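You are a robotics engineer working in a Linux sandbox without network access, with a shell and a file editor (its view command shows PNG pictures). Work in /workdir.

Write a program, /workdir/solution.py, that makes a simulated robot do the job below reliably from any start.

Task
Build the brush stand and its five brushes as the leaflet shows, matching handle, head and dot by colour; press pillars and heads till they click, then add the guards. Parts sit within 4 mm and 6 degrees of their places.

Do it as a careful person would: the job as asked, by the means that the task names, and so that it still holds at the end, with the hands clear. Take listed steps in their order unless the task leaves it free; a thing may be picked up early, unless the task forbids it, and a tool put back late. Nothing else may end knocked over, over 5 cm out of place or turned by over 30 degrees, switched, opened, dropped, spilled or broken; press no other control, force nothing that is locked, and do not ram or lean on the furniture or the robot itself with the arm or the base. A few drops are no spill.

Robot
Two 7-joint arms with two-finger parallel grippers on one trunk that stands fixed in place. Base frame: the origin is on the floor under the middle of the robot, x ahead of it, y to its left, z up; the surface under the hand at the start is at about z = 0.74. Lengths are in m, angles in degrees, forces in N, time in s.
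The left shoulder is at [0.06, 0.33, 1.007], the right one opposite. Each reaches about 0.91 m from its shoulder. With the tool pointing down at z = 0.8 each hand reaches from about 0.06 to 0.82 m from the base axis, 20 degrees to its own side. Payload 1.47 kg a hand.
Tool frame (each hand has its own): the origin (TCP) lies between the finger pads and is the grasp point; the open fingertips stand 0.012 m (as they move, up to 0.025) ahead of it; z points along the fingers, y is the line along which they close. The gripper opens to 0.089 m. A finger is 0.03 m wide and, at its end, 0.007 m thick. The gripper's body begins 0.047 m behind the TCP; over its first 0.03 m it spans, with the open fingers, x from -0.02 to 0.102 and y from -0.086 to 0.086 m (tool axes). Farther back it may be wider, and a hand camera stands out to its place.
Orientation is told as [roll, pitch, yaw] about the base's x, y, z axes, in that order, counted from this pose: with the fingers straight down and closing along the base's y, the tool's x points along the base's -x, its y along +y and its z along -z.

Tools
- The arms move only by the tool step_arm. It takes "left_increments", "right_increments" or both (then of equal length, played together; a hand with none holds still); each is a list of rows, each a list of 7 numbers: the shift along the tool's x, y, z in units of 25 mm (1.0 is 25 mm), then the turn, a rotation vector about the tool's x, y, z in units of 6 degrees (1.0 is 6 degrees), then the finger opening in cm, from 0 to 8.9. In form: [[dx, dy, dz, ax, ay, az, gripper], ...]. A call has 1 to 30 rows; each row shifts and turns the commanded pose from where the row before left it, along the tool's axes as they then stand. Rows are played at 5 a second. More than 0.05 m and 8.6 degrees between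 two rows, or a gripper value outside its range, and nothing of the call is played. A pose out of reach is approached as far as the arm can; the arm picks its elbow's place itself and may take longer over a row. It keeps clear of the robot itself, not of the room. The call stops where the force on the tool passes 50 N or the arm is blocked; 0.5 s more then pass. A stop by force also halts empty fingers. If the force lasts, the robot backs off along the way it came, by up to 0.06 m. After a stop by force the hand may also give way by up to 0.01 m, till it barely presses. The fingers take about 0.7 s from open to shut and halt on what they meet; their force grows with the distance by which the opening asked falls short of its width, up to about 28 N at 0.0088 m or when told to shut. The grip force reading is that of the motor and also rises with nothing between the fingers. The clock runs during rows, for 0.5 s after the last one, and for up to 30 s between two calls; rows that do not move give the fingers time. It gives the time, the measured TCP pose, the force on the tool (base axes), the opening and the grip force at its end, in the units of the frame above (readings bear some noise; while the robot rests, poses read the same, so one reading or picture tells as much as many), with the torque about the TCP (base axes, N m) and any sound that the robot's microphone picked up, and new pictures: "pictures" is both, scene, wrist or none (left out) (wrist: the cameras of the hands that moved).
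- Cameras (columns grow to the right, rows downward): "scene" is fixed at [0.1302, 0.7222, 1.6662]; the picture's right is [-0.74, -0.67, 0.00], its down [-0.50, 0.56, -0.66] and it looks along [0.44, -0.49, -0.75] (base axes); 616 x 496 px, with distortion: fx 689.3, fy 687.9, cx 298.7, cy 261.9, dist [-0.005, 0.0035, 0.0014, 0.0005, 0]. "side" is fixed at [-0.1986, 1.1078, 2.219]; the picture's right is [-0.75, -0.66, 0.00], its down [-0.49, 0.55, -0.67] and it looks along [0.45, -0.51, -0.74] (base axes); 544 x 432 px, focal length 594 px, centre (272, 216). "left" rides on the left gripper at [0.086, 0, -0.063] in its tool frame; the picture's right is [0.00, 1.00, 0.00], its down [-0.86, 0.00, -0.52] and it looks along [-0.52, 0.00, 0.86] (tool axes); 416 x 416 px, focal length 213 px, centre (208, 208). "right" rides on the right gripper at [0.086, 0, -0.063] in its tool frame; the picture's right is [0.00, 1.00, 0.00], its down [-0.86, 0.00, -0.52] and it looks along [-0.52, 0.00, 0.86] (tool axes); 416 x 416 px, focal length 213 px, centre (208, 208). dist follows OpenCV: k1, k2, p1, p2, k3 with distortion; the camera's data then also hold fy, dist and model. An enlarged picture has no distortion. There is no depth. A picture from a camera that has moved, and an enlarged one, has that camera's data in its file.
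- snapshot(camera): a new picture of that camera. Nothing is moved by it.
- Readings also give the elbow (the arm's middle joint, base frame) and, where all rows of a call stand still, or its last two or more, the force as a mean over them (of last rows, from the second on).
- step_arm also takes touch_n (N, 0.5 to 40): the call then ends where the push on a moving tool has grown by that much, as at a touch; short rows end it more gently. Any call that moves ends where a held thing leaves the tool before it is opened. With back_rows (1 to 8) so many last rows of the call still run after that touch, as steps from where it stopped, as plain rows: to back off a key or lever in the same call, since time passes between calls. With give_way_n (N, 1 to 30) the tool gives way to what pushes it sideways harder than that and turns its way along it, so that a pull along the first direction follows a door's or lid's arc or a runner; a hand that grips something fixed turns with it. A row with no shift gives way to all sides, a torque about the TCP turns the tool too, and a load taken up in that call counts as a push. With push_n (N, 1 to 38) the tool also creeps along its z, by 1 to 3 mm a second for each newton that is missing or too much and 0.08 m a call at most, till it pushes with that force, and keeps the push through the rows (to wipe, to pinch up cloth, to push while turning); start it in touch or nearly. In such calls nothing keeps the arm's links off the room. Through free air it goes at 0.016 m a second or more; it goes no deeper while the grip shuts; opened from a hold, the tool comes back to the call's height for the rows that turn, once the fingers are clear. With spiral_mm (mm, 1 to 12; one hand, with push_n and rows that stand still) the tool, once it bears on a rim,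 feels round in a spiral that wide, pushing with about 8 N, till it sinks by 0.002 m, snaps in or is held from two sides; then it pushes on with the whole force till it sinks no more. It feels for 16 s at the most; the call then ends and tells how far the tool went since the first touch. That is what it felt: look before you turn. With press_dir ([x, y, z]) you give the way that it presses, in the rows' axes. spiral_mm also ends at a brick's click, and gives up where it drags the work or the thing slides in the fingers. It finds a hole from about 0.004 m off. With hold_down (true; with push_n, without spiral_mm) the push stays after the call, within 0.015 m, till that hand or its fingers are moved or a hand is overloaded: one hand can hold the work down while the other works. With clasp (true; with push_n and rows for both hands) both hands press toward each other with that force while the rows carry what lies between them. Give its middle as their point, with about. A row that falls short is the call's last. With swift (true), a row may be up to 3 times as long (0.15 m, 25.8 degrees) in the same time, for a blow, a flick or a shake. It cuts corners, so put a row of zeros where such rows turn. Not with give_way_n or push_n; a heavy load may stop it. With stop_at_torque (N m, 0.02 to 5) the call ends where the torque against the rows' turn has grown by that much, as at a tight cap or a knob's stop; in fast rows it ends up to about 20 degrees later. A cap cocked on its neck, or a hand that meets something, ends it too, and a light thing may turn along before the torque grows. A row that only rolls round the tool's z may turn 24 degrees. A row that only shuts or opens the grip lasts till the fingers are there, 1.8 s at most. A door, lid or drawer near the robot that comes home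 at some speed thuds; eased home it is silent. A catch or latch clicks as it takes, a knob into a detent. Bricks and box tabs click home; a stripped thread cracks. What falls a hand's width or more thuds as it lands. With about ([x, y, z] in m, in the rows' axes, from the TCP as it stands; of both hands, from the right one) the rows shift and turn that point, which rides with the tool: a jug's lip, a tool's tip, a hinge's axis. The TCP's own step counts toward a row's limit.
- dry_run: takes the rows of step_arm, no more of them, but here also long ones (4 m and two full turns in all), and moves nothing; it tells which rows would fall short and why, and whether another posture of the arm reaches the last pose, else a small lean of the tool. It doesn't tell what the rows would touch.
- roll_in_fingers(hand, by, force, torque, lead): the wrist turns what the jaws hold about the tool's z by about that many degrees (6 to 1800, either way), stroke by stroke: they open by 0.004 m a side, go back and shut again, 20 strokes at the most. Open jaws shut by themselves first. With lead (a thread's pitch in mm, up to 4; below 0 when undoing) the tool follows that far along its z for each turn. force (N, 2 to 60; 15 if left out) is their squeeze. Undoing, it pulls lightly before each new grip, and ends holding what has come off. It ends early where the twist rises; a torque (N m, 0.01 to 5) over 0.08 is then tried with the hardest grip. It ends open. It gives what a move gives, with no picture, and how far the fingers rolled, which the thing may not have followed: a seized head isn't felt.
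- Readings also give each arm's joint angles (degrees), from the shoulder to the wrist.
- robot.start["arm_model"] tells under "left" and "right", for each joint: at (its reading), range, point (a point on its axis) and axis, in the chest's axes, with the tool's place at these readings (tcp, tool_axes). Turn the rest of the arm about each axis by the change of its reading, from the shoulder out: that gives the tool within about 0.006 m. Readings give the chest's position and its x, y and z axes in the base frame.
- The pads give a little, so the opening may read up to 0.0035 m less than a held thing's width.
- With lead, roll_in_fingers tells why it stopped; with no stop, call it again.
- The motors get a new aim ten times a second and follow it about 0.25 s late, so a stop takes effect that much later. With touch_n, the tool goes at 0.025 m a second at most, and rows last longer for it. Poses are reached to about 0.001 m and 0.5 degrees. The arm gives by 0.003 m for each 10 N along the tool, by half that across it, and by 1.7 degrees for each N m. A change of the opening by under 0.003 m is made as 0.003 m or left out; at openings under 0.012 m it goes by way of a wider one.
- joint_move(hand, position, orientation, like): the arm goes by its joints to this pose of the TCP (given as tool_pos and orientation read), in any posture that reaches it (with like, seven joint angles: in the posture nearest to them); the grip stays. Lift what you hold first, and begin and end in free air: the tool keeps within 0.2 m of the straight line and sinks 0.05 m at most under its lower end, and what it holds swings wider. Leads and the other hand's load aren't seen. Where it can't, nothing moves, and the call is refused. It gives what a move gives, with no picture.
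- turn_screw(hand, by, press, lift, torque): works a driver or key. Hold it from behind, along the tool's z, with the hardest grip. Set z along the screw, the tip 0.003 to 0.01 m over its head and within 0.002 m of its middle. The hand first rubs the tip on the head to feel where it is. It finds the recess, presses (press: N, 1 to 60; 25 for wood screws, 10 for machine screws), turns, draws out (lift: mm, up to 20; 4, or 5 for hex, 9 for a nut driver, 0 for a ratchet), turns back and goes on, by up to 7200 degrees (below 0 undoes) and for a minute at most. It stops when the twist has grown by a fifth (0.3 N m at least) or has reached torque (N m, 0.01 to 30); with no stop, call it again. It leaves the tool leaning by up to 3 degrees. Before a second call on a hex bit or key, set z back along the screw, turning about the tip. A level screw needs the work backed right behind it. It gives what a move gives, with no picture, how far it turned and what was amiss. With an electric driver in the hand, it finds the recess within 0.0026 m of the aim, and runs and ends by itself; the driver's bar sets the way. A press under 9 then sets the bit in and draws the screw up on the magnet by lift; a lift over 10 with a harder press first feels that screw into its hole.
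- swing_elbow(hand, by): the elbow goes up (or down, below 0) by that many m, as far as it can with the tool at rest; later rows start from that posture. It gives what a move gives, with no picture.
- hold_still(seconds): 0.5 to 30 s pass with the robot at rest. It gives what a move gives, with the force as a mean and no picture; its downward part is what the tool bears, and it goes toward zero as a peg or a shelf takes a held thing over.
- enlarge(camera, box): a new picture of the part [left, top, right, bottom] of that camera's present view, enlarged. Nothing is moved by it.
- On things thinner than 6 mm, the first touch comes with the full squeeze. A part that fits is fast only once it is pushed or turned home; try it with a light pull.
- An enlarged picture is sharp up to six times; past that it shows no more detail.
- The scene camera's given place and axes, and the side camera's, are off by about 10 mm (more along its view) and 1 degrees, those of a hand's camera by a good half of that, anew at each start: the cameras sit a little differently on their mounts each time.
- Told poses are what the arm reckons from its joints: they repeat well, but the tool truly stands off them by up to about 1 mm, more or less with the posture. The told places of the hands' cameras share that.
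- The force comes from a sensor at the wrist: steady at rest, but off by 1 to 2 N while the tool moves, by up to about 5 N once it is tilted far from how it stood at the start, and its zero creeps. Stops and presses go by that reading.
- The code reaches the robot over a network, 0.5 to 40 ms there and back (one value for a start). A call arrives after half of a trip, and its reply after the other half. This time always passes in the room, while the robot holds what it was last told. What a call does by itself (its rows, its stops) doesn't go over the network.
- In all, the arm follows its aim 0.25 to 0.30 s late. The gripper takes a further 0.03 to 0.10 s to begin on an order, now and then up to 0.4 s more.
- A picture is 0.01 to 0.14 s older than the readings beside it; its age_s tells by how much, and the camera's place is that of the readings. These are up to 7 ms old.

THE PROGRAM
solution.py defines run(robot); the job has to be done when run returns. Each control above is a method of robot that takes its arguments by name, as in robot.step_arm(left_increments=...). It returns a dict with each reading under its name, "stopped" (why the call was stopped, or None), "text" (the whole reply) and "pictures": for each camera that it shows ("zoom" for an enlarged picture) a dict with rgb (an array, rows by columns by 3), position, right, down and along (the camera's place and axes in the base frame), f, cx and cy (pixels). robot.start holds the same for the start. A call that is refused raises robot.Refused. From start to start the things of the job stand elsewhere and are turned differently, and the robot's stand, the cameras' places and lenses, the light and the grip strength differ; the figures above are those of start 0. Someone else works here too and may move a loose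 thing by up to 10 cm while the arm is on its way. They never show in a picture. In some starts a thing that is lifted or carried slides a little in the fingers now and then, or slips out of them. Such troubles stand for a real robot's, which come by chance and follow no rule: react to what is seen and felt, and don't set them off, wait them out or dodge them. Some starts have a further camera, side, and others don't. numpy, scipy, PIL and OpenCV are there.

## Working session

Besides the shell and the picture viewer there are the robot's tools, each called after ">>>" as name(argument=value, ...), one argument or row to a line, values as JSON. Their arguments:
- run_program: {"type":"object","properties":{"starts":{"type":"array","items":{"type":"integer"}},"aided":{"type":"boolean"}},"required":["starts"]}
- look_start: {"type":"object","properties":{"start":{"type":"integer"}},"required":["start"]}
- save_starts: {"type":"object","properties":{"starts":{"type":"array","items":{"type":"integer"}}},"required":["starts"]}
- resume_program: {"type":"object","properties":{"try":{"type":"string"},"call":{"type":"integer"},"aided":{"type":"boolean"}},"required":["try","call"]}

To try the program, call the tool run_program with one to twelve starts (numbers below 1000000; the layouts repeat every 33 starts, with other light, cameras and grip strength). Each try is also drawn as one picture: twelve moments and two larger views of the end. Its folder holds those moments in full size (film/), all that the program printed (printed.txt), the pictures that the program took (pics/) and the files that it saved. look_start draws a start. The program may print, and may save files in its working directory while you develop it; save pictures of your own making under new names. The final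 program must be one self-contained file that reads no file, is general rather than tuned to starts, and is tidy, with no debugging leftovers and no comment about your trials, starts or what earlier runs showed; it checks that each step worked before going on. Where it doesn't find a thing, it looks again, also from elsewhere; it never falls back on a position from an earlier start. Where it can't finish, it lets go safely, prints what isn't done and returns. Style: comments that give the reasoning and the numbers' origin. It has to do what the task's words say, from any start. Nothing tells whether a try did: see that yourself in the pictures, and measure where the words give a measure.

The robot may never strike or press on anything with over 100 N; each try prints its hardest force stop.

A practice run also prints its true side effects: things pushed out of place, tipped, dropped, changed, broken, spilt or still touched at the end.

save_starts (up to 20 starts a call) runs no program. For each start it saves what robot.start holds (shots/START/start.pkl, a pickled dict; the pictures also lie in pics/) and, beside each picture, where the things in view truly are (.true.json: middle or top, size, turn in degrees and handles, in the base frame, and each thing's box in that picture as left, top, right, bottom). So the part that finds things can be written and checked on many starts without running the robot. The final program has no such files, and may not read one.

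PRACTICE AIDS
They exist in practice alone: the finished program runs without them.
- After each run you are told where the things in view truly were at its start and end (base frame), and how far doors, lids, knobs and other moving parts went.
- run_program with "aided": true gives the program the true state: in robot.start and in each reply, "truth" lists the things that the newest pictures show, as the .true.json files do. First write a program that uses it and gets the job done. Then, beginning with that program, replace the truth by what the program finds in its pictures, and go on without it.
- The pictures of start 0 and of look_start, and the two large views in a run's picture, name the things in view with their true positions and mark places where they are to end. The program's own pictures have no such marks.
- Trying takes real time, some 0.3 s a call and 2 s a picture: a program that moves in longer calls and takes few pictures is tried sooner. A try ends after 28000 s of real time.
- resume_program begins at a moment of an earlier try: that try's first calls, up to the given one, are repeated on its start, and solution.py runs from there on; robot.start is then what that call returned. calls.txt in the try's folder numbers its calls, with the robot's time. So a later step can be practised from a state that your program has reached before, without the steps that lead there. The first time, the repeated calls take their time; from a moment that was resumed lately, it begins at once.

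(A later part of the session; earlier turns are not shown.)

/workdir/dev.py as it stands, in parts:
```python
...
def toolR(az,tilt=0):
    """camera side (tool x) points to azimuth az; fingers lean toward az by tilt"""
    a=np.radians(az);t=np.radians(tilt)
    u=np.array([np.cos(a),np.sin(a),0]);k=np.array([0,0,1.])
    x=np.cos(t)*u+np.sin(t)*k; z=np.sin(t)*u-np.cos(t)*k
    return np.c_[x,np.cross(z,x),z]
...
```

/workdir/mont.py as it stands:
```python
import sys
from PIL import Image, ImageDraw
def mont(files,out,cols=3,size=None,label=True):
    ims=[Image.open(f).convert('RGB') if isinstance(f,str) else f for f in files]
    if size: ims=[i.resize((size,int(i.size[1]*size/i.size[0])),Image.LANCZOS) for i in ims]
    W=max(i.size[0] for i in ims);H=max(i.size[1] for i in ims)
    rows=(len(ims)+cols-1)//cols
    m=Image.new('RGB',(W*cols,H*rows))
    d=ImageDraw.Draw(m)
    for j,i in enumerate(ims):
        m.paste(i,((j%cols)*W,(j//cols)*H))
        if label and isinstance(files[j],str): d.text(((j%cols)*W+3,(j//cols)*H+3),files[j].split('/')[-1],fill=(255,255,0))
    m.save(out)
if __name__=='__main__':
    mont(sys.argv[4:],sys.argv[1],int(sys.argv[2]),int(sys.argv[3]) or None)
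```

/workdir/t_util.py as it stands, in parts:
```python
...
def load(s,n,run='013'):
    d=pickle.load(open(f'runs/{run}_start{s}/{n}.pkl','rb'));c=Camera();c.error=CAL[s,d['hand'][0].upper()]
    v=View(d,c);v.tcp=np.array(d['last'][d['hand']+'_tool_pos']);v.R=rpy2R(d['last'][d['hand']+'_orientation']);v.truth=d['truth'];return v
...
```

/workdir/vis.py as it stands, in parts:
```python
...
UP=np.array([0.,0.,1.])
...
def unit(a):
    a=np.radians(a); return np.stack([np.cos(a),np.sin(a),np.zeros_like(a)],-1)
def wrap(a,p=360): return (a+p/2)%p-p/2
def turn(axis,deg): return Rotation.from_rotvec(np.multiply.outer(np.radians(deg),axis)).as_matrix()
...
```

```bash
cd /workdir && cat vis.py && cat t_util.py && cat t_cal.py
```

```text
import itertools
import cv2
import numpy as np
from scipy.optimize import least_squares, linear_sum_assignment
from scipy.spatial.transform import Rotation
MM=0.001
UP=np.array([0.,0.,1.])
HUES={'pink':342,'orange':21,'yellow':47,'teal':172,'purple':277}
def unit(a):
    a=np.radians(a); return np.stack([np.cos(a),np.sin(a),np.zeros_like(a)],-1)
def wrap(a,p=360): return (a+p/2)%p-p/2
def turn(axis,deg): return Rotation.from_rotvec(np.multiply.outer(np.radians(deg),axis)).as_matrix()
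class Camera:
    def __init__(s): s.error=np.zeros(6)
class View:
    def __init__(s,picture,camera):
        s.picture=picture;s.camera=camera;s.rgb=np.ascontiguousarray(picture['rgb']);s.f=picture['f']
        s.middle=np.array([picture['cx'],picture['cy']])-.5
        s.tensors={}
    def pose(s,error=None):
        e=s.camera.error if error is None else error;p=s.picture
        axes=np.column_stack([p['right'],p['down'],p['along']])
        return np.array(p['position'])+axes@e[:3],axes@Rotation.from_rotvec(e[3:]).as_matrix()
    def project(s,points,error=None):
        eye,axes=s.pose(error);d=(points-eye)@axes
        return s.f*d[...,:2]/np.maximum(d[...,2:],1e-3)+s.middle
    def on_level(s,pixels,z):
        eye,axes=s.pose();d=(np.asarray(pixels)-s.middle)/s.f
        rays=np.concatenate([d,np.ones_like(d[...,:1])],-1)@axes.T
        return eye+rays*((z-eye[2])/rays[...,2:])
    def scale(s,point):
        eye,axes=s.pose();return s.f/((point-eye)@axes[:,2])
    def inside(s,px): return ((px>2)&(px<np.array(s.rgb.shape[1::-1])-3)).all(-1)
    @staticmethod
    def sample(image,px):
        flat=px.reshape(-1,2).astype(np.float32);n=len(flat)
        flat=np.vstack([flat,np.zeros((-n%1024,2),np.float32)]).reshape(-1,1024,2)
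        return cv2.remap(image,flat,None,cv2.INTER_LINEAR).reshape(-1,3)[:n].reshape(*px.shape[:-1],3)
    def tensor(s,blur):
        blur=max(1.,round(blur*2)/2)
        if blur not in s.tensors:
            im=cv2.GaussianBlur(s.rgb.astype(np.float32),(0,0),blur)
            gx,gy=(cv2.Scharr(im,-1,*d)*(2.5*blur/32) for d in((1,0),(0,1)))
            s.tensors[blur]=np.dstack([(gx*gx).mean(-1),(gx*gy).mean(-1),(gy*gy).mean(-1)])
        return s.tensors[blur]
    def edges(s,points,tangents,blur,soft=12):
        px=s.project(points);t=s.project(points+1e-4*tangents)-px
        t/=np.linalg.norm(t,axis=-1,keepdims=True)+1e-9
        xx,xy,yy=np.moveaxis(s.sample(s.tensor(blur),px),-1,0)
        along=np.maximum(xx*t[...,0]**2+2*xy*t[...,0]*t[...,1]+yy*t[...,1]**2,0)
        across=np.sqrt(np.maximum(xx+yy-along,0));along=np.sqrt(along)
        return (across-along)/(across+along+soft),s.inside(px)
    def colours(s,points):
        if 'hsv' not in s.tensors: s.tensors['hsv']=cv2.GaussianBlur(s.rgb.astype(np.float32),(0,0),1.)
        rgb=s.sample(s.tensors['hsv'],s.project(points))
        return cv2.cvtColor(rgb.reshape(1,-1,3),cv2.COLOR_RGB2HSV).reshape(rgb.shape)
def ring(r,n):
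    a=np.arange(n)*360/n+180/n;return r*unit(a),unit(a+90)
def climb(score,start,steps,rounds=4):
    """pattern search"""
    x=np.array(start,float);steps=np.array(steps,float)
    pattern=np.array(list(itertools.product((0,-1,1,-2,2) if len(x)<4 else (0,-1,1),repeat=len(x))))
    for _ in range(rounds):
        for _ in range(4):
            values=score(x+pattern*steps);k=values.argmax();x=x+pattern[k]*steps
            if np.abs(pattern[k]).max()<pattern.max(): break
        steps/=2
    return x,values[k]
class Board:
    def __init__(s,length,width,circles):
        s.length,s.width,s.circles=length,width,circles
        parts=[(np.array([x,y,0])+p,t) for x,y,r in circles for p,t in[ring(r,16)]]
        for sign in(-1,1):
            x=np.linspace(-.47,.47,24)*length;y=np.linspace(-.4,.4,6)*width
            parts.append((np.c_[x,0*x+sign*width/2,0*x],np.tile([1.,0,0],(24,1))))
            parts.append((np.c_[0*y+sign*length/2,y,0*y],np.tile([0,1.,0],(6,1))))
        s.points,s.tangents=(np.vstack(p) for p in zip(*parts))
    def score(s,view,pos,rot,blur,soft=12):
        rot=np.swapaxes(rot,-1,-2)
        v,seen=view.edges(pos[:,None]+s.points@rot,s.tangents@rot,blur,soft)
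        return (v*seen).sum(-1)/np.maximum(seen.sum(-1),.4*len(s.points))
    def refine(s,view,pos,yaw,reach=2*MM,free=False):
        """free: the place may also slide along the line of sight"""
        ray=pos-view.pose()[0];ray/=abs(ray[2])
        def place(q): return pos+np.c_[q[:,:2],0*q[:,0]]+(q[:,3:]*ray if free else 0)
        x=np.array([0,0,yaw,0][:3+free],float)
        for step,soft in((reach/2,12),(.3*MM,30)):
            blur=.6*step*view.scale(pos)
            f=lambda q:s.score(view,place(q),turn(UP,q[:,2]),blur,soft)
            x,_=climb(f,x,[step,step,step/MM*.6,2*step][:3+free],3)
        pos=place(x[None])[0]
        return pos,x[2],s.score(view,pos[None],turn(UP,x[2:3]),.3*MM*view.scale(pos))[0]
    def search(s,view,around,radius,yaw=0,spread=180,free=False):
        step=1.5*MM;n=int(radius/step);m=n+int(s.length/2/step)+2
        g=np.arange(-m,m+1)*step
        p,t=ring(np.median([c[2] for c in s.circles]),12)
        fits=[]
        for dz in (0,-7*MM,7*MM)[:3 if free else 1]:
            grid=around+np.stack(np.meshgrid(g,g,[dz],indexing='ij'),-1)[:,:,0]
            v,seen=view.edges(grid[:,:,None]+p,t,.6*step*view.scale(around))
            roundness=cv2.dilate(np.float32(np.maximum((v*seen).mean(-1),0)**2),np.ones((2,2)))
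            found=[]
            for a in yaw+np.arange(-spread,spread,1.5):
                o=np.rint(np.array(s.circles)[:,:2]@turn(UP,a)[:2,:2].T/step+.5).astype(int)+m-n
                total=sum(roundness[i:i+2*n+1,j:j+2*n+1] for i,j in o)
                i,j=np.unravel_index(total.argmax(),total.shape)
                found.append((total[i,j],a,grid[i+m-n,j+m-n]))
            found.sort(key=lambda f:-f[0])
            fits+=[s.refine(view,p,a,free=free) for _,a,p in found[:3]]
        return max(fits,key=lambda f:f[2])
SEATS=np.arange(-2,3)*37*MM
BASE=Board(.226,.060,[(x,0,6.1*MM) for x in SEATS]+[(x,-.023,5.5*MM) for x in SEATS])
PLATE=Board(.222,.032,[(x,0,7*MM) for x in SEATS]+[(x,0,4.5*MM) for x in(-.1,.1)])
def sightings(view,pos,yaw):
    out=[]
    for x,y,r in BASE.circles:
        local=np.array([x,y,0]);c=pos+turn(UP,yaw)@local;p,t=ring(r,32)
        def f(q,blur): 
            v,seen=view.edges(c+np.c_[q,0*q[:,0]][:,None]+p,t,blur,30);return (v*seen).mean(-1)
        q,_=climb(lambda q:f(q,.6*MM*view.scale(c)),[0,0],[.8*MM]*2,1)
        q,v=climb(lambda q:f(q,1),q,[.3*MM]*2,4)
        if v>.35: out.append((view,local,view.project(c+[*q,0])))
    return out
def adjust(seen,pos,yaw):
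    views=list({id(s[0]):s[0] for s in seen}.values())
    groups=[(v,np.array([s[1] for s in seen if s[0] is v]),np.array([s[2] for s in seen if s[0] is v])) for v in views]
    def res(x):
        c=np.array([*x[6:8],pos[2]]);R=turn(UP,x[8])
        r=[((v.project(c+l@R.T,x[:6])-px)/v.scale(pos)).ravel()/(.3*MM) for v,l,px in groups]
        return np.concatenate(r+[x[:3]/.005,x[3:6]/.01])
    fit=least_squares(res,np.r_[np.zeros(6),pos[:2],yaw],loss='soft_l1',x_scale=[.001]*3+[.003]*3+[.001]*2+[.3])
    return fit.x[:6],np.array([*fit.x[6:8],pos[2]]),fit.x[8],np.sqrt(np.mean(fit.fun[:-6]**2))*.3*MM
class Turned:
    """steps: (radius, bottom, top) in mm; rims: (radius, height); paint: (radius,height) rings where the colour shows"""
    def __init__(s,steps,rims,paint,clear=False):
        s.steps,s.rims,s.paint=(np.array(a,float)*MM for a in(steps,rims,paint));s.clear=clear
        s.height=s.steps[:,2].max()
    def shown(s,points,eye):
        """points, eye in the part's frame"""
        d=eye-points;ok=np.ones(d.shape[:-1],bool)
        if s.clear: return ok
        flat=d[...,:2]/d[...,2:];p=points[...,:2]
        nearest=-(p*flat).sum(-1)/((flat**2).sum(-1)+1e-9)
        for r,lo,hi in s.steps:
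            rise=np.clip(nearest,np.maximum(lo-points[...,2],0),hi-points[...,2])
            ok&=(hi<=points[...,2]+.1*MM)|(np.linalg.norm(p+flat*rise[...,None],axis=-1)>r-.25*MM)
        return ok
    def outline(s,eye,n=24):
        """eye: (N,1,3) in the part's frame"""
        rings=[ring(r,max(8,int(n*r/(8*MM)))) for r,z in s.rims]
        points=np.vstack([p+z*UP for (p,t),(r,z) in zip(rings,s.rims)]);tangents=np.vstack([t for p,t in rings])
        flanks=np.array([(r,z) for r,lo,hi in s.steps for z in np.arange(lo+MM,hi,48*MM/n)])
        away=np.linalg.norm(eye[...,:2],axis=-1);bearing=np.degrees(np.arctan2(eye[...,1],eye[...,0]))
        half=np.degrees(np.arccos(np.minimum(flanks[:,0]/(away+1e-9),1)))
        sides=[flanks[:,:1]*unit(bearing+sign*half)+flanks[:,1:]*UP for sign in(-1,1)]
        points=np.concatenate([np.broadcast_to(points,(len(eye),*points.shape)),*sides],1)
        tangents=np.vstack([tangents,np.tile(UP,(2*len(flanks),1))])
        steep=np.ones(points.shape[:2],bool);steep[:,-2*len(flanks):]=away>.1*eye[...,2]
        return points,tangents,s.shown(points,eye)&steep
    def score(s,view,feet,blur,soft=12,rot=np.eye(3),n=24,keep=None):
        eye=(view.pose()[0]-feet[:,None])@rot
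        points,tangents,shown=s.outline(eye,n)
        if keep is not None: shown=shown&keep(points)
        v,seen=view.edges(feet[:,None]+points@rot.T,tangents@rot.T,blur,soft)
        return (v*seen*shown).sum(-1)/np.maximum(shown.sum(-1),1)
    def colours(s,view,feet):
        eye=view.pose()[0]-feet[:,None]
        points=np.vstack([ring(r,12)[0]+z*UP for r,z in s.paint])
        return view.colours(feet[:,None]+points),s.shown(np.broadcast_to(points,(len(feet),*points.shape)),eye)
PILLAR=Turned([(8,0,36),(4,36,43)],[(8,0),(8,36),(4,36),(2.5,45)],[(7,18),(6,36),(1.5,45)])
HANDLE=Turned([(6.5,52,80),(4,80,86)],[(6.5,80),(4,80),(2.65,88)],[(6.5,55),(6.5,70),(5.3,80)])
HEAD=Turned([(11,1.5,9.5),(8,9.5,19),(6.5,19,34)],[(11,1.6),(11,9.5),(8,10)],[(11,5),(9.5,9.5)])
GUARD=Turned([(11,1.5,41)],[(11,1.5),(9.6,1.2),(11,41),(9.1,40.6)],[(6,41)],clear=True)
from vis import *
import pickle,time,glob
from PIL import Image,ImageDraw
from mont import mont
from dev import rpy2R
CAL=pickle.load(open('tmp/cal.pkl','rb'))
STARTS=(0,1,3,6,11,12,14,15,27,31)
def load(s,n,run='013'):
    d=pickle.load(open(f'runs/{run}_start{s}/{n}.pkl','rb'));c=Camera();c.error=CAL[s,d['hand'][0].upper()]
    v=View(d,c);v.tcp=np.array(d['last'][d['hand']+'_tool_pos']);v.R=rpy2R(d['last'][d['hand']+'_orientation']);v.truth=d['truth'];return v
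def nearest(v,name,p):
    c=[t for t in v.truth if name in t['name']]
    return min(c,key=lambda t:np.linalg.norm(np.array(t['centre'][:2])-p[:2])) if c else None
def draw(v,pts,k=2,gain=None):
    a=v.rgb.astype(float);a=np.clip(a*(gain or 230/np.percentile(a,99)),0,255).astype(np.uint8)
    im=Image.fromarray(a).resize((416*k,416*k),Image.BICUBIC);d=ImageDraw.Draw(im)
    for x,y in (v.project(pts)+.5)*k: d.ellipse([x-1.2,y-1.2,x+1.2,y+1.2],fill=(0,255,0))
    return im
def model_pts(sh,v,foot,rot=np.eye(3)):
    p,t,ok=sh.outline((v.pose()[0]-foot[None,None])@rot);return foot+p[0][ok[0]]@rot.T
def fit(sh,v,g,r=.012):
    o=np.arange(-r,r,.001);G=g+np.stack(np.meshgrid(o,o,[0]),-1).reshape(-1,3);k=v.scale(g)*MM
    g=G[sh.score(v,G,.6*k).argmax()]
    q,sc=climb(lambda q:sh.score(v,g+np.c_[q,0*q[:,0]],.25*k,30),[0,0],[.4*MM]*2,3)
    return g+[*q,0],sh.score(v,(g+[*q,0])[None],.25*k)[0]
from vis import *
import pickle,time,glob
CAL={}
for s in (0,1,3,4,6,11,12,14,15,19,27,31):
    for h in 'RL':
        cam=Camera();ld=lambda n:pickle.load(open(f'runs/013_start{s}/{n}.pkl','rb'))
        d=ld('R_gapz');T=[t for t in d['truth'] if 'base' in t['name']][0];tc=np.array([*T['centre'][:2],.756])
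        t0=time.time()
        v=View(d,cam);pos,yaw,sc=BASE.search(v,v.on_level([208,208],.756),.15,free=True)
        t1=time.time();pos[2]=.756
        msg=f'{s} {h} find {((pos-tc)*1000)[:2].round(1)} {wrap(yaw-T["yaw"]):.1f} {sc:.2f} {t1-t0:.1f}s'
        seen=[];scs=[]
        for k in range(4):
            v=View(ld(f'{h}_c{k}'),cam);p,y,sc=BASE.search(v,pos,.03,yaw,6,free=True);seen+=sightings(v,p,y);scs.append(sc)
        cam.error,p,y,rms=adjust(seen,pos,yaw);CAL[s,h]=cam.error
        R=turn(UP,y);per={}
        for v,l,px in seen: per.setdefault(id(v),[]).append((v.on_level(px,.756)-(p+R@l))[:2]*1000)
        if rms>.0003: print('   per view',[(np.mean(e,0).round(1).tolist(),np.std(e,0).round(1).tolist()) for e in per.values()])
        print(msg,np.round(scs,2),len(seen),'err',(cam.error[:3]*1000).round(1),np.degrees(cam.error[3:]).round(2),'rms %.2f'%(rms*1000),((p-tc)*1000)[:2].round(1),'%.1f'%wrap(y-T['yaw']),'%.1fs'%(time.time()-t1))
pickle.dump(CAL,open('tmp/cal.pkl','wb'))
```

```bash
cd /workdir && cat t_acc.py && cat t_hand.py && cat mont.py && ls runs runs/013_start0 | head -80
```

```text
from t_util import *
np.set_printoptions(precision=2,suppress=True,linewidth=170)
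K={'p':(PILLAR,'pillar',2,.756),'h':(HANDLE,'handle',5,.748),'e':(HEAD,'head',5,.828),'g':(GUARD,'guard',5,.8375)}
for k,(sh,name,n,seat) in K.items():
    E=[];Y=[];S=[];D=[];SD=[]
    for s in STARTS:
        e=[];y=[]
        for i in range(n):
            v=load(s,f'{k}{i}_hover');g=np.array([*(v.tcp+v.R[:,2]*.025)[:2],.744]);p,sc=fit(sh,v,g);S.append(sc)
            t=nearest(v,name,p)
            if t and np.linalg.norm(p[:2]-t['centre'][:2])<.02: e.append(v.R.T@[*(p[:2]-t['centre'][:2]),0]*1000)
            v=load(s,f'{k}{i}_grip');p2,sc=fit(sh,v,p,.004);y.append([*(v.R.T@(p2-p)*1000)[:2],(v.R.T@(p2-v.tcp))[1]*1000,sc])
            v=load(s,f'{k}{i}_done');g=np.array([*(v.tcp+v.R[:,2]*.025)[:2],seat]);p,sc=fit(sh,v,g,.008);SD.append(sc)
            t=nearest(v,name,p)
            if t and np.linalg.norm(p[:2]-t['centre'][:2])<.02: D.append(v.R.T@[*(p[:2]-t['centre'][:2]),0]*1000)
        print(k,s,'hover-truth',np.mean(e,0)[:2],np.std(e,0)[:2],'grip-hover xy, y in tool, score',np.mean(y,0),np.std(y,0))
        E+=e
    print(k,'ALL',np.mean(E,0)[:2],np.std(E,0)[:2],np.abs(E).max(0)[:2],'score',np.percentile(S,[0,5,50]),'done',np.mean(D,0)[:2],np.std(D,0)[:2],np.abs(D).max(0)[:2],np.percentile(SD,[0,5,50]))
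from t_util import *
import sys
np.set_printoptions(precision=1,suppress=True,linewidth=200)
K={'p':(PILLAR,PILLAR,'pillar',2),'h':(HANDLE,Turned([(6.5,24,80),(4,80,86)],[(4.2,0),(6.5,80),(4,80),(2.65,88)],[(1,1)]),'handle',5),'e':(HEAD,HEAD,'head',5),'g':(GUARD,GUARD,'guard',5)}
ims=[]
for k,(sh,sh2,name,n) in K.items():
    A=[]
    for s in STARTS:
        for i in range(n):
            v=load(s,f'{k}{i}_grip');g=np.array([*(v.tcp+v.R[:,2]*.025)[:2],.744]);p,sc=fit(sh,v,g,.005)
            hold=v.R.T@(p-v.tcp);rot=v.R.T
            w=load(s,f'{k}{i}_over');p0=w.tcp+w.R@hold;Rp=w.R@rot;kk=w.scale(p0)*MM
            ax=np.array([np.cross(w.R[:,1],UP),w.R[:,1],UP])
            G=np.stack(np.meshgrid(np.arange(-4,4.1,.5),np.arange(-2,2.1,.5),np.arange(-10,3,.5)),-1).reshape(-1,3)*MM
            S=sh2.score(w,p0+G@ax,.35*kk,rot=Rp);g0=G[S.argmax()]
            q,sc=climb(lambda q:sh2.score(w,p0+q@ax,.25*kk,30,rot=Rp),g0,[.3*MM]*3,3)
            m=G[:,0]==0;g1=G[m][S[m].argmax()]
            q1,sc1=climb(lambda q:sh2.score(w,p0+q@ax[1:],.25*kk,30,rot=Rp),g1[1:],[.3*MM]*2,3)
            A.append([*q*1000,*q1*1000,sc*100,sc1*100])
            if abs(q1[1])>.001 or abs(q[0])>.0015: print(k,i,s,np.array(A[-1]))
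            if (k,i,s) in (('h',3,15),('h',2,6),('p',0,11),('e',0,6),('g',1,3),('h',1,3)): ims.append(draw(w,model_pts(sh2,w,p0+q@ax,Rp)).crop((140,0,692,832)))
    A=np.array(A);print(k,'median',np.median(A,0),'mad',1.48*np.median(np.abs(A-np.median(A,0)),0),'min score',A[:,-1].min())
mont(ims,'tmp/a.png',3)
import sys
from PIL import Image, ImageDraw
def mont(files,out,cols=3,size=None,label=True):
    ims=[Image.open(f).convert('RGB') if isinstance(f,str) else f for f in files]
    if size: ims=[i.resize((size,int(i.size[1]*size/i.size[0])),Image.LANCZOS) for i in ims]
    W=max(i.size[0] for i in ims);H=max(i.size[1] for i in ims)
    rows=(len(ims)+cols-1)//cols
    m=Image.new('RGB',(W*cols,H*rows))
    d=ImageDraw.Draw(m)
    for j,i in enumerate(ims):
        m.paste(i,((j%cols)*W,(j//cols)*H))
        if label and isinstance(files[j],str): d.text(((j%cols)*W+3,(j//cols)*H+3),files[j].split('/')[-1],fill=(255,255,0))
    m.save(out)
if __name__=='__main__':
    mont(sys.argv[4:],sys.argv[1],int(sys.argv[2]),int(sys.argv[3]) or None)
runs:
002_start1
004_start0
005_start0
006_start2
007_start2
008_start2
009_start29
010_start2
011_start2
012_start1
012_start10
012_start11
012_start14
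012_start15
012_start19
012_start20
012_start25
012_start27
012_start31
012_start5
012_start9
013_start0
013_start1
013_start11
013_start12
013_start14
013_start15
013_start19
013_start27
013_start3
013_start31
013_start4
013_start6
014_start15

runs/013_start0:
L_c0.pkl
L_c0.png
L_c1.pkl
L_c1.png
L_c2.pkl
L_c2.png
L_c3.pkl
L_c3.png
L_s.pkl
L_s.png
L_t.pkl
L_t.png
R_c0.pkl
R_c0.png
R_c1.pkl
R_c1.png
R_c2.pkl
R_c2.png
R_c3.pkl
R_c3.png
R_gap.pkl
R_gap.png
R_gapz.pkl
R_gapz.png
R_s.pkl
R_s.png
R_t.pkl
R_t.png
base_done.pkl
base_done.png
base_grip.pkl
base_grip.png
base_hover.pkl
base_hover.png
base_over.pkl
base_over.png
calls.txt
e0_done.pkl
e0_done.png
e0_grip.pkl
e0_grip.png
e0_hover.pkl
e0_hover.png
```

View /workdir/start0/pics/000_scene.png

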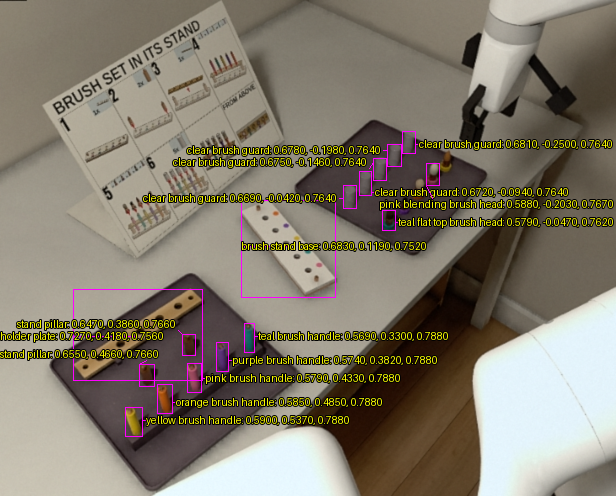

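```bash
cd /workdir && python mont.py tmp/a.png 4 0 runs/013_start0/{L_s,R_s,L_t,R_t}.png runs/013_start15/{L_s,R_s,L_t,R_t}.png runs/013_start27/{L_s,R_s,R_gap,R_gapz}.png
```

```text
(no output)
```

View /workdir/tmp/a.png

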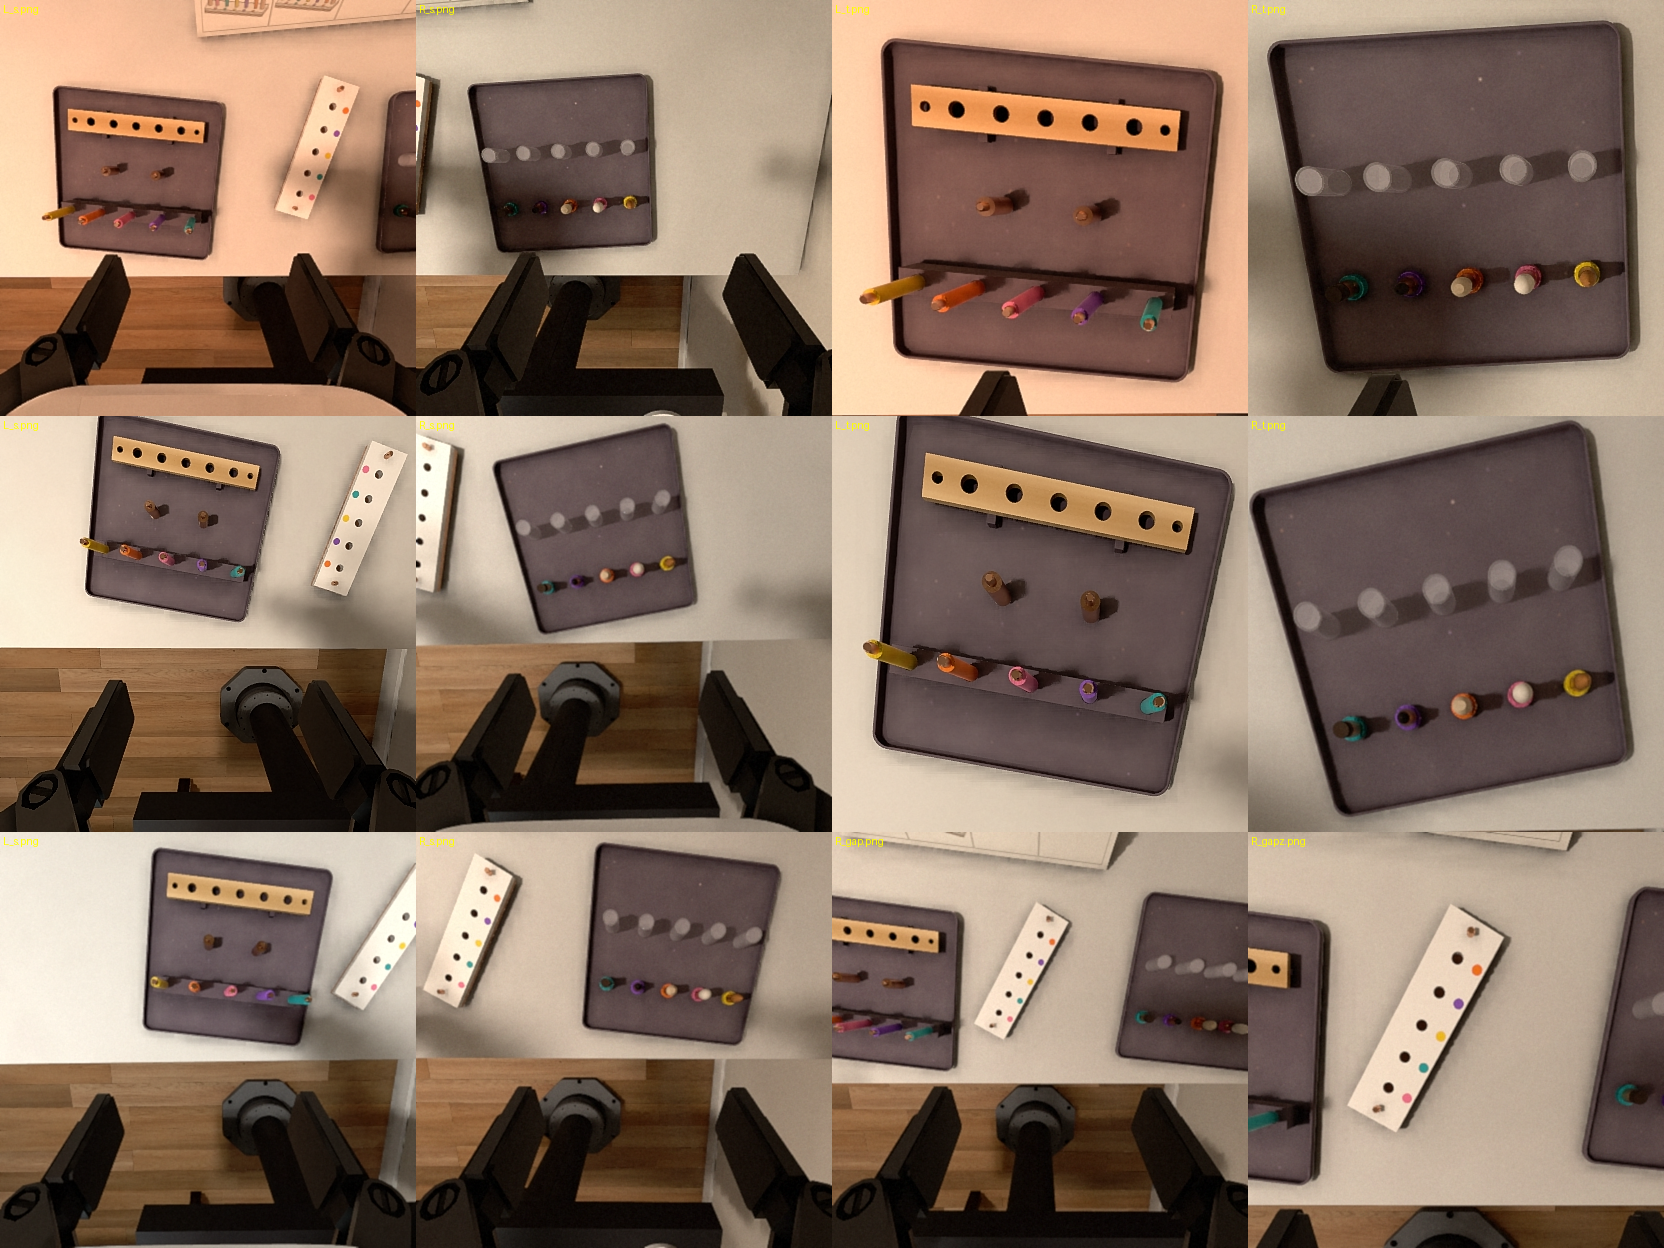

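```bash
cd /workdir && python mont.py tmp/a.png 6 277 runs/013_start3/{p0,h1,e1,g1}_{hover,grip,stand,target,over,done}.png runs/013_start3/pl_{hover,grip,stand,over,above,done}.png; sed -n 1,60p runs/013_start3/log.txt | cut -c1-190
```

```text
jm l 3.0 [0.5998, 0.2993, 1.03] [0.1, 19.9, -180.0] F [0.0, -0.2, 0.0] w 0.0888 0.0  
jm r 6.4 [0.5995, -0.2493, 1.0302] [-0.1, 20.0, -179.9] F [0.0, -0.1, -0.6] w 0.0888 0.0  
LOOK L_s 16
LOOK R_s 16
LOOK L_t 16
LOOK R_t 16
move l 9.1 [0.4501, 0.501, 1.0302] [0.1, 0.4, 179.9] F [0.1, 0.0, 0.0] w 0.0888 0.0  
move r 12.6 [0.6162, 0.1454, 1.0495] [-0.1, 19.9, 179.9] F [0.0, 0.2, -0.4] w 0.0888 0.0  
LOOK R_gap 16
LOOK R_gapz 16
move r 15.6 [0.582, 0.1538, 0.8858] [-19.6, 3.5, 138.9] F [-0.8, -0.3, -0.8] w 0.0888 0.1  
LOOK R_c0 16
move r 18.7 [0.5762, 0.0977, 0.8678] [-0.1, 25.1, -140.3] F [-1.1, -0.8, -0.8] w 0.0888 0.0  
LOOK R_c1 16
move r 21.8 [0.6313, 0.0948, 0.8876] [19.6, 3.1, -59.4] F [-0.9, -0.3, -0.7] w 0.0888 0.0  
LOOK R_c2 16
move r 24.7 [0.574, 0.0964, 0.9741] [-0.3, 20.3, -140.8] F [-0.7, -0.2, -0.9] w 0.0888 0.0  
LOOK R_c3 16
move r 28.6 [0.4519, -0.4989, 1.0329] [-0.1, -0.2, -179.9] F [0.3, 0.2, 0.5] w 0.0888 0.0  
move l 31.8 [0.6069, 0.2115, 0.8848] [-19.5, 3.3, 83.3] F [-0.2, 0.2, 0.2] w 0.0888 0.0  
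LOOK L_c0 16
move l 34.7 [0.5574, 0.186, 0.8682] [0.0, 25.0, 164.0] F [-0.2, 0.2, 0.1] w 0.0888 0.0  
LOOK L_c1 16
move l 37.4 [0.5855, 0.1367, 0.8862] [19.5, 3.5, -115.6] F [-0.2, 0.0, 0.1] w 0.0888 0.1  
LOOK L_c2 16
move l 40.2 [0.5561, 0.1869, 0.9751] [0.0, 20.3, 163.7] F [0.1, 0.1, 0.3] w 0.0888 0.0  
LOOK L_c3 16
BASE [0.649 0.159 0.756] -20.0 -> [0.63  0.129 0.756] 130 left -20.0 0
move l 44.0 [0.6494, 0.1582, 0.8149] [0.1, -0.1, 159.9] F [-0.1, -0.1, 0.4] w 0.0888 0.0  
LOOK base_hover 16
move l 44.9 [0.6487, 0.1593, 0.7958] [0.1, 0.0, 159.9] F [0.1, 0.1, 0.4] w 0.0888 0.0  
move l 46.6 [0.6482, 0.1589, 0.7638] [0.1, -0.1, 159.9] F [-0.1, -0.1, 0.1] w 0.0888 0.0  
grip l 48.3 [0.6489, 0.1602, 0.7645] [-0.1, 0.2, 160.1] F [0.9, 1.9, 1.2] w 0.06 27.4  
LOOK base_grip 16
move l 50.0 [0.6492, 0.1584, 0.7853] [0.0, -0.1, 160.2] F [0.1, 0.1, -6.1] w 0.06 27.4  
move l 52.2 [0.6303, 0.1284, 0.7844] [-0.1, -0.3, 130.0] F [0.1, 0.2, -5.8] w 0.06 27.6  
LOOK base_over 16
move l 53.9 [0.6298, 0.1287, 0.7645] [-0.1, 0.1, 130.0] F [-1.9, 0.1, 0.3] w 0.06 27.7  
grip l 55.5 [0.6295, 0.1288, 0.7645] [-0.1, 0.1, 130.0] F [-0.1, 0.2, 0.3] w 0.0848 0.1  
move l 56.8 [0.6295, 0.1298, 0.8815] [-0.1, 0.1, 130.1] F [0.0, 0.1, -0.2] w 0.0848 0.2  
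LOOK base_done 16
move l 58.1 [0.6434, 0.1384, 0.7975] [0.2, 0.2, 129.7] F [-0.1, 0.0, 0.4] w 0.0 22.4  
move l 60.2 [0.6428, 0.1394, 0.7805] [0.3, 0.0, 129.7] F [-0.2, 0.0, 0.4] w 0.0 22.8 stopped in row 8 (left hand): the force on the tool changed by as much as was asked; the commanded pose n
TOUCH left 0.024499999999999966
move l 61.5 [0.6425, 0.1393, 0.8762] [-0.1, -0.1, 130.2] F [-0.1, 0.0, 0.3] w 0.0 23.2  
move l 64.3 [0.4492, 0.4993, 1.0308] [-0.2, 0.0, -179.9] F [-0.1, 0.2, 0.2] w 0.0 23.0  
move r 65.0 [0.4506, -0.5003, 1.0292] [0.0, -0.2, -179.9] F [0.0, 0.0, 0.2] w 0.0888 0.2  
PART p0 pillar [0.688 0.484 0.744] [0.56472124 0.20460444 0.756     ] tilt 0 az -13.952368128324132
move l 68.2 [0.6891, 0.4841, 0.8285] [-0.2, 0.2, -166.2] F [0.1, -0.1, 0.5] w 0.032 0.1  
LOOK p0_hover 16
move l 69.1 [0.6877, 0.4837, 0.8293] [0.0, -0.3, -166.2] F [0.0, 0.2, 0.3] w 0.032 0.0  
move l 71.2 [0.6874, 0.4839, 0.7886] [0.3, 0.2, -166.2] F [-0.1, 0.1, 0.3] w 0.032 0.1  
move l 72.0 [0.6884, 0.4842, 0.7846] [-0.2, 0.0, -166.2] F [0.0, 0.4, 0.3] w 0.032 0.0  
grip l 72.9 [0.6885, 0.4842, 0.7848] [-0.2, 0.0, -166.2] F [0.1, 0.1, 0.5] w 0.016 28.1  
LOOK p0_grip 16
HOLD [-0.00053327  0.00021738  0.04079949] {'name': 'stand pillar', 'centre': [0.688, 0.484, 0.767], 'size': [0.016, 0.016, 0.045], 'yaw': -92.0, 'tilt': 0, 'foot_top_z': [0.744, 0.789]}
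move l 74.0 [0.6874, 0.4836, 0.8105] [-0.2, 0.0, -166.2] F [0.0, 0.1, 0.1] w 0.016 28.0  
move l 75.1 [0.6878, 0.4845, 0.8897] [0.3, -0.2, -166.2] F [0.0, 0.2, -0.3] w 0.016 27.7  
move l 77.7 [0.5659, 0.2051, 0.8265] [0.1, 0.1, 165.7] F [0.1, 0.0, 0.2] w 0.016 27.4  
LOOK p0_stand 16
```

View /workdir/tmp/a.png

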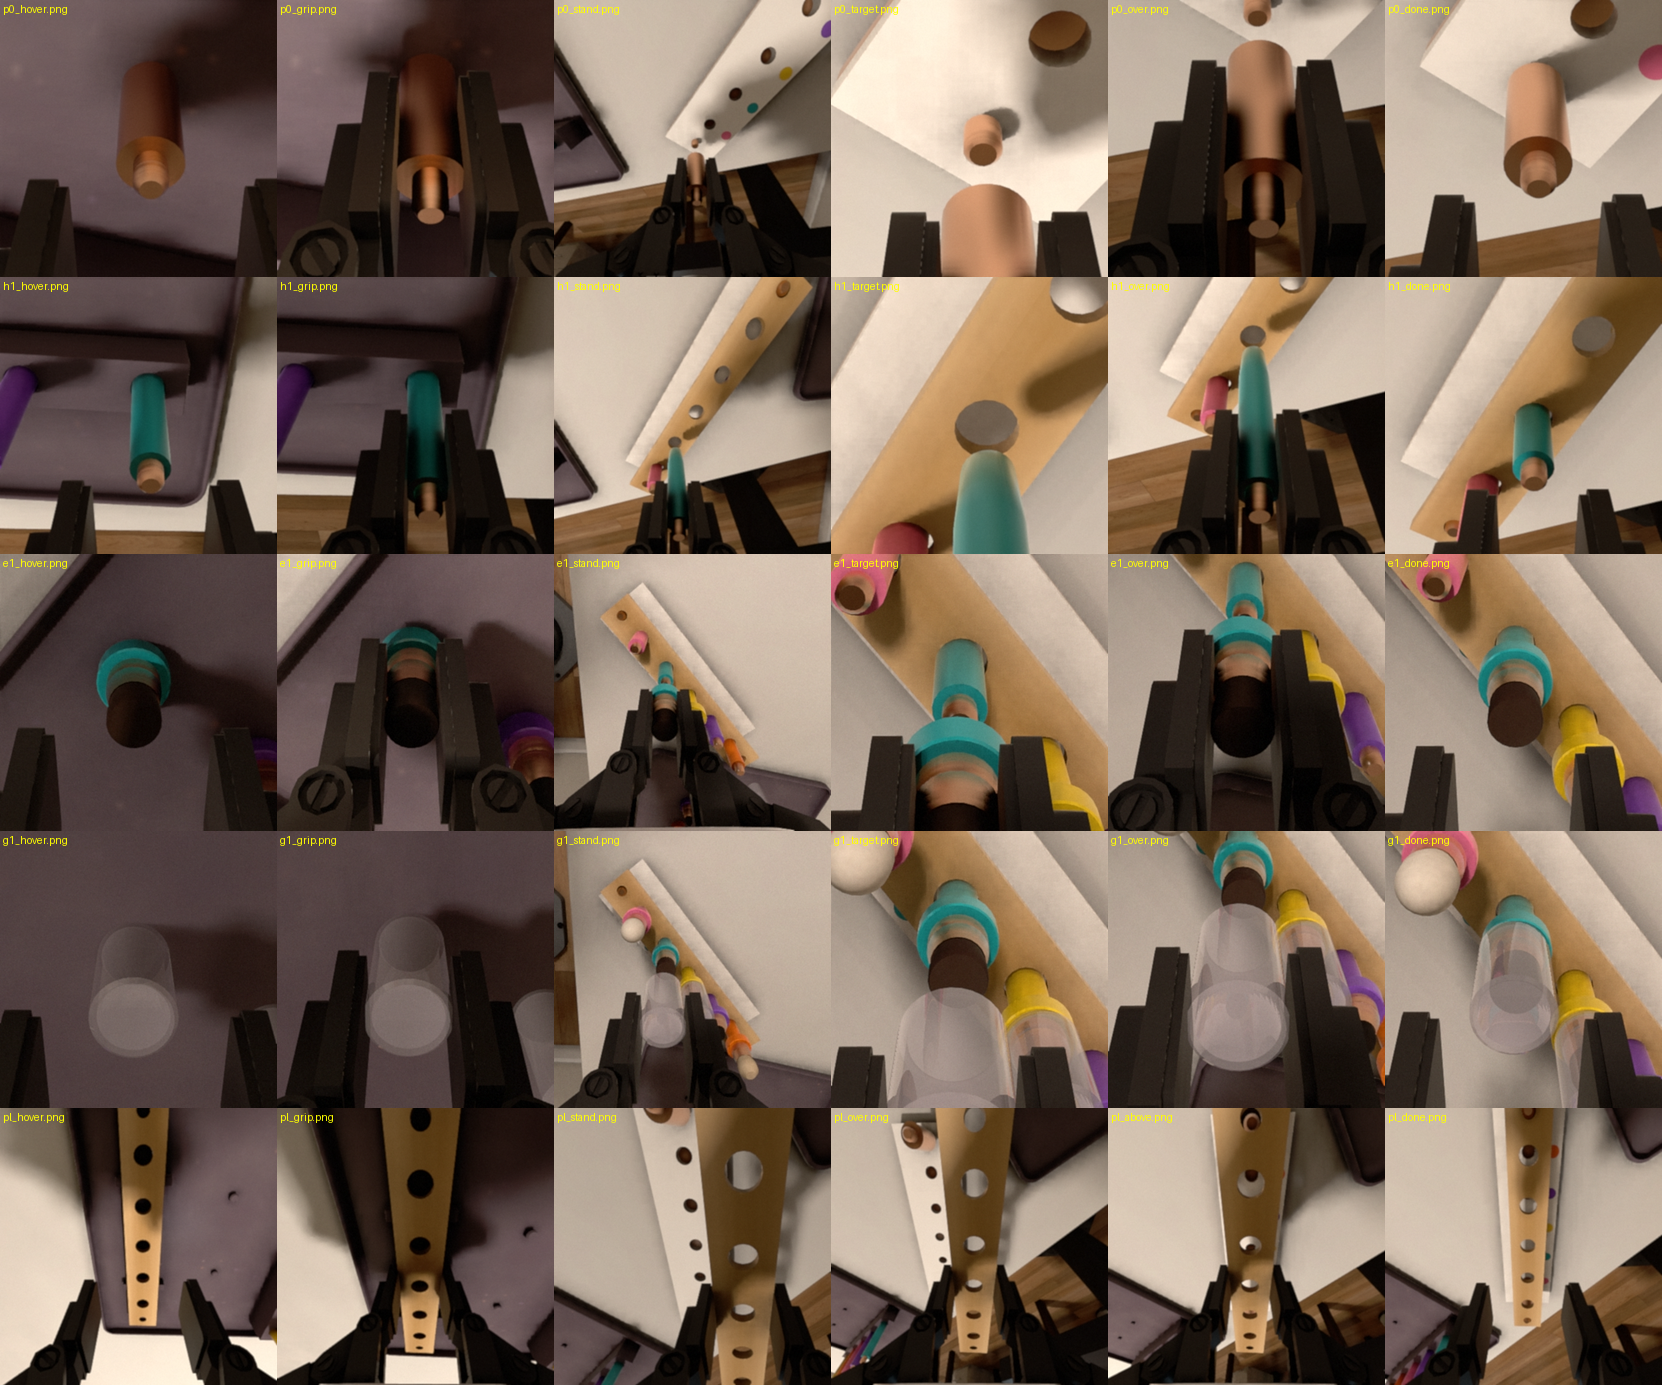

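```bash
cd /workdir && cat > tmp/plate_reach.py <<'E'
import sys;sys.path.insert(0,'.')
import json,glob,numpy as np
from dev import *
from vis import unit,wrap,turn,UP
SH=np.array([.06,.33,1.007])
def reach(p,R):
    z=R[:,2];d=p-.247*z-SH;a=d@z;return np.hypot(a,np.linalg.norm(d-a*z)-.076)
for s in range(32):
    T=[]
    for f in glob.glob(f'shots/{s}/pics/*.true.json'):
        j=json.load(open(f));T+=j if isinstance(j,list) else j.get('things',[])
    t=[t for t in T if 'plate' in t['name']]
    if not t: print(s,'none');continue
    t=t[0];c=np.array([*t['centre'][:2],.756]);y=wrap(t['yaw']+90,180)-90
    rad=np.degrees(np.arctan2(*(c-SH)[1::-1]))
    out=[]
    for pitches,offs in(([0],[0]),(range(-30,31,5),[0]),(range(-30,31,5),[-.0185,0,.0185])):
        best=None
        for roll in np.arange(0,30,1):
            r=[]
            for pi in pitches:
                for o in offs:
                    R=turn(unit(y),roll)@toolR(y,pi)
                    if R[0,2]<0: R=turn(unit(y),-roll)@toolR(y,pi)
                    g=c+o*unit(y)-.0195*R[:,2]
                    r.append((max(reach(g,R),reach(g+.015*UP,R)),pi,o))
            if min(r)[0]<.644: best=(roll,*min(r)[1:]);break
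        out.append(best)
    print(s,c[:2],round(y+90-rad),out)
E
python tmp/plate_reach.py; grep -n -A22 PLATE runs/013_start19/log.txt | cut -c1-200
```

```text
0 [0.727 0.418] -14 [(np.int64(0), 0, 0), (np.int64(0), -30, 0), (np.int64(0), -30, 0.0185)]
1 [0.723 0.406] -8 [(np.int64(0), 0, 0), (np.int64(0), -20, 0), (np.int64(0), -25, -0.0185)]
2 [0.761 0.33 ] -5 [(np.int64(0), 0, 0), (np.int64(0), -15, 0), (np.int64(0), -20, -0.0185)]
3 [0.762 0.441] -12 [(np.int64(0), 0, 0), (np.int64(0), -30, 0), (np.int64(0), -25, 0.0185)]
4 [0.83  0.286] 1 [(np.int64(12), 0, 0), (np.int64(12), 5, 0), (np.int64(12), 0, -0.0185)]
5 [0.767 0.291] 1 [(np.int64(0), 0, 0), (np.int64(0), 5, 0), (np.int64(0), 10, 0.0185)]
6 [0.811 0.232] 15 [(np.int64(9), 0, 0), (np.int64(4), 30, 0), (np.int64(4), 30, -0.0185)]
7 [0.733 0.318] -10 [(np.int64(0), 0, 0), (np.int64(0), -25, 0), (np.int64(0), -25, 0)]
8 [0.75  0.288] 9 [(np.int64(0), 0, 0), (np.int64(0), 25, 0), (np.int64(0), 25, 0)]
9 [0.687 0.426] -14 [(np.int64(0), 0, 0), (np.int64(0), -30, 0), (np.int64(0), -30, 0.0185)]
10 [0.8   0.318] 12 [(np.int64(5), 0, 0), (np.int64(2), 30, 0), (np.int64(2), 25, -0.0185)]
11 [0.782 0.264] -7 [(np.int64(2), 0, 0), (np.int64(1), -20, 0), (np.int64(1), -20, 0)]
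12 [0.809 0.412] 3 [(np.int64(8), 0, 0), (np.int64(8), 5, 0), (np.int64(8), 5, -0.0185)]
13 [0.732 0.313] -11 [(np.int64(0), 0, 0), (np.int64(0), -25, 0), (np.int64(0), -25, 0.0185)]
14 [0.678 0.477] 3 [(np.int64(0), 0, 0), (np.int64(0), 5, 0), (np.int64(0), 10, 0.0185)]
15 [0.845 0.338] -11 [(np.int64(15), 0, 0), (np.int64(13), -20, 0), (np.int64(13), -15, 0.0185)]
16 [0.716 0.318] 2 [(np.int64(0), 0, 0), (np.int64(0), 5, 0), (np.int64(0), 10, 0.0185)]
17 [0.775 0.249] -8 [(np.int64(1), 0, 0), (np.int64(0), -20, 0), (np.int64(0), -25, -0.0185)]
18 [0.768 0.322] 2 [(np.int64(0), 0, 0), (np.int64(0), 5, 0), (np.int64(0), 10, 0.0185)]
19 [0.817 0.166] 5 [(np.int64(13), 0, 0), (np.int64(12), 10, 0), (np.int64(12), 5, -0.0185)]
20 [0.818 0.398] -3 [(np.int64(10), 0, 0), (np.int64(9), -5, 0), (np.int64(9), -5, 0.0185)]
21 [0.66  0.321] -6 [(np.int64(0), 0, 0), (np.int64(0), -15, 0), (np.int64(0), -20, -0.0185)]
22 [0.756 0.405] -14 [(np.int64(0), 0, 0), (np.int64(0), -30, 0), (np.int64(0), -30, 0.0185)]
23 [0.823 0.25 ] 6 [(np.int64(11), 0, 0), (np.int64(10), 10, 0), (np.int64(10), 10, -0.0185)]
24 [0.698 0.399] 7 [(np.int64(0), 0, 0), (np.int64(0), 20, 0), (np.int64(0), 20, 0.0185)]
25 [0.772 0.43 ] 6 [(np.int64(0), 0, 0), (np.int64(0), 20, 0), (np.int64(0), 20, 0.0185)]
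26 [0.787 0.226] 5 [(np.int64(4), 0, 0), (np.int64(3), 15, 0), (np.int64(3), 10, -0.0185)]
27 [0.819 0.247] -1 [(np.int64(10), 0, 0), (np.int64(10), 0, 0), (np.int64(10), 0, 0.0185)]
28 [0.801 0.265] 11 [(np.int64(6), 0, 0), (np.int64(3), 25, 0), (np.int64(3), 25, -0.0185)]
29 [0.843 0.376] -1 [(np.int64(15), 0, 0), (np.int64(15), 0, 0), (np.int64(15), 0, 0.0185)]
30 [0.756 0.208] 2 [(np.int64(0), 0, 0), (np.int64(0), 5, 0), (np.int64(0), 10, 0.0185)]
31 [0.816 0.412] -2 [(np.int64(9), 0, 0), (np.int64(9), -5, 0), (np.int64(9), 0, 0.0185)]
119:PLATE [0.817 0.166 0.756] -97.0 -100.0 14
120-move l 129.6 [0.8117, 0.1664, 0.8459] [-14.0, -0.4, 83.0] F [0.1, 0.5, -0.1] w 0.0496 0.2  
121-LOOK pl_hover 16
122-move l 130.8 [0.8127, 0.1668, 0.7954] [-14.1, 0.0, 83.0] F [-0.1, 0.7, -0.3] w 0.0437 0.0  
123-move l 132.3 [0.8126, 0.1659, 0.7744] [-14.1, 0.0, 83.0] F [0.0, 0.5, -0.1] w 0.0437 0.1  
124-grip l 133.3 [0.8126, 0.1659, 0.7745] [-14.1, 0.0, 83.0] F [0.1, 0.4, 0.1] w 0.0324 27.8  
125-LOOK pl_grip 16
126-move l 134.8 [0.812, 0.1658, 0.8754] [-14.1, 0.0, 83.0] F [-0.2, 0.6, -0.4] w 0.0324 27.8  
127-move l 136.5 [0.6935, 0.0529, 0.8741] [-11.0, 1.9, 86.9] F [25.9, 21.4, -2.0] w 0.0324 28.1  ['left hand out of reach, approached as far as the arm can: row 6 (row 6: the arm would meet the other 
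128-LOOK pl_stand 16
129-LOOK pl_over 16
130-INHAND plate [-1.3 -0.   0.3] {'name': 'holder plate', 'centre': [0.697, 0.054, 0.855], 'size': [0.222, 0.032, 0.006], 'yaw': -93.0, 'tilt': 4, 'foot_top_z': [0.847, 0.863]}
131-move l 137.6 [0.6935, 0.0547, 0.8734] [-11.1, 2.1, 86.7] F [25.6, 23.4, -3.0] w 0.0324 28.1  ['left hand out of reach, approached as far as the arm can: row 1 (row 1: the arm would meet the other 
132-move l 138.4 [0.6935, 0.0547, 0.8734] [-11.1, 2.1, 86.7] F [25.6, 23.4, -2.9] w 0.0324 27.6  ['left hand out of reach, approached as far as the arm can: row 1 (row 1: the arm would meet the other 
133-move l 139.2 [0.6935, 0.0547, 0.8734] [-11.1, 2.1, 86.7] F [25.7, 23.3, -2.9] w 0.0324 27.8  ['left hand out of reach, approached as far as the arm can: row 1 (row 1: the arm would meet the other 
134-move l 139.9 [0.6935, 0.0547, 0.8734] [-11.1, 2.2, 86.7] F [25.7, 23.4, -2.9] w 0.0324 27.6  ['left hand out of reach, approached as far as the arm can: row 1 (row 1: the arm would meet the other 
135-LOOK pl_above 16
136-move l 140.8 [0.6935, 0.0546, 0.8734] [-11.1, 2.2, 86.7] F [25.8, 23.4, -3.1] w 0.0324 27.7  ['left hand out of reach, approached as far as the arm can: row 1 (row 1: the arm would meet the other 
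137-move l 141.6 [0.6936, 0.0546, 0.8734] [-11.1, 2.2, 86.7] F [25.9, 23.2, -3.1] w 0.0324 27.4  ['left hand out of reach, approached as far as the arm can: row 1 (row 1: the arm would meet the other 
138-DEPTH plate 59.7
139-grip l 142.5 [0.6935, 0.0552, 0.8735] [-11.1, 2.3, 86.6] F [25.9, 24.1, -3.3] w 0.0424 0.1  
140-move l 143.8 [0.6932, 0.0717, 0.8956] [-8.6, -1.0, 86.0] F [1.3, 2.1, 0.7] w 0.0424 0.1 stopped in row 2 (left hand): the force on the tool passed its limit at 55 N (the readings are from after th
141-LOOK pl_done 16
```

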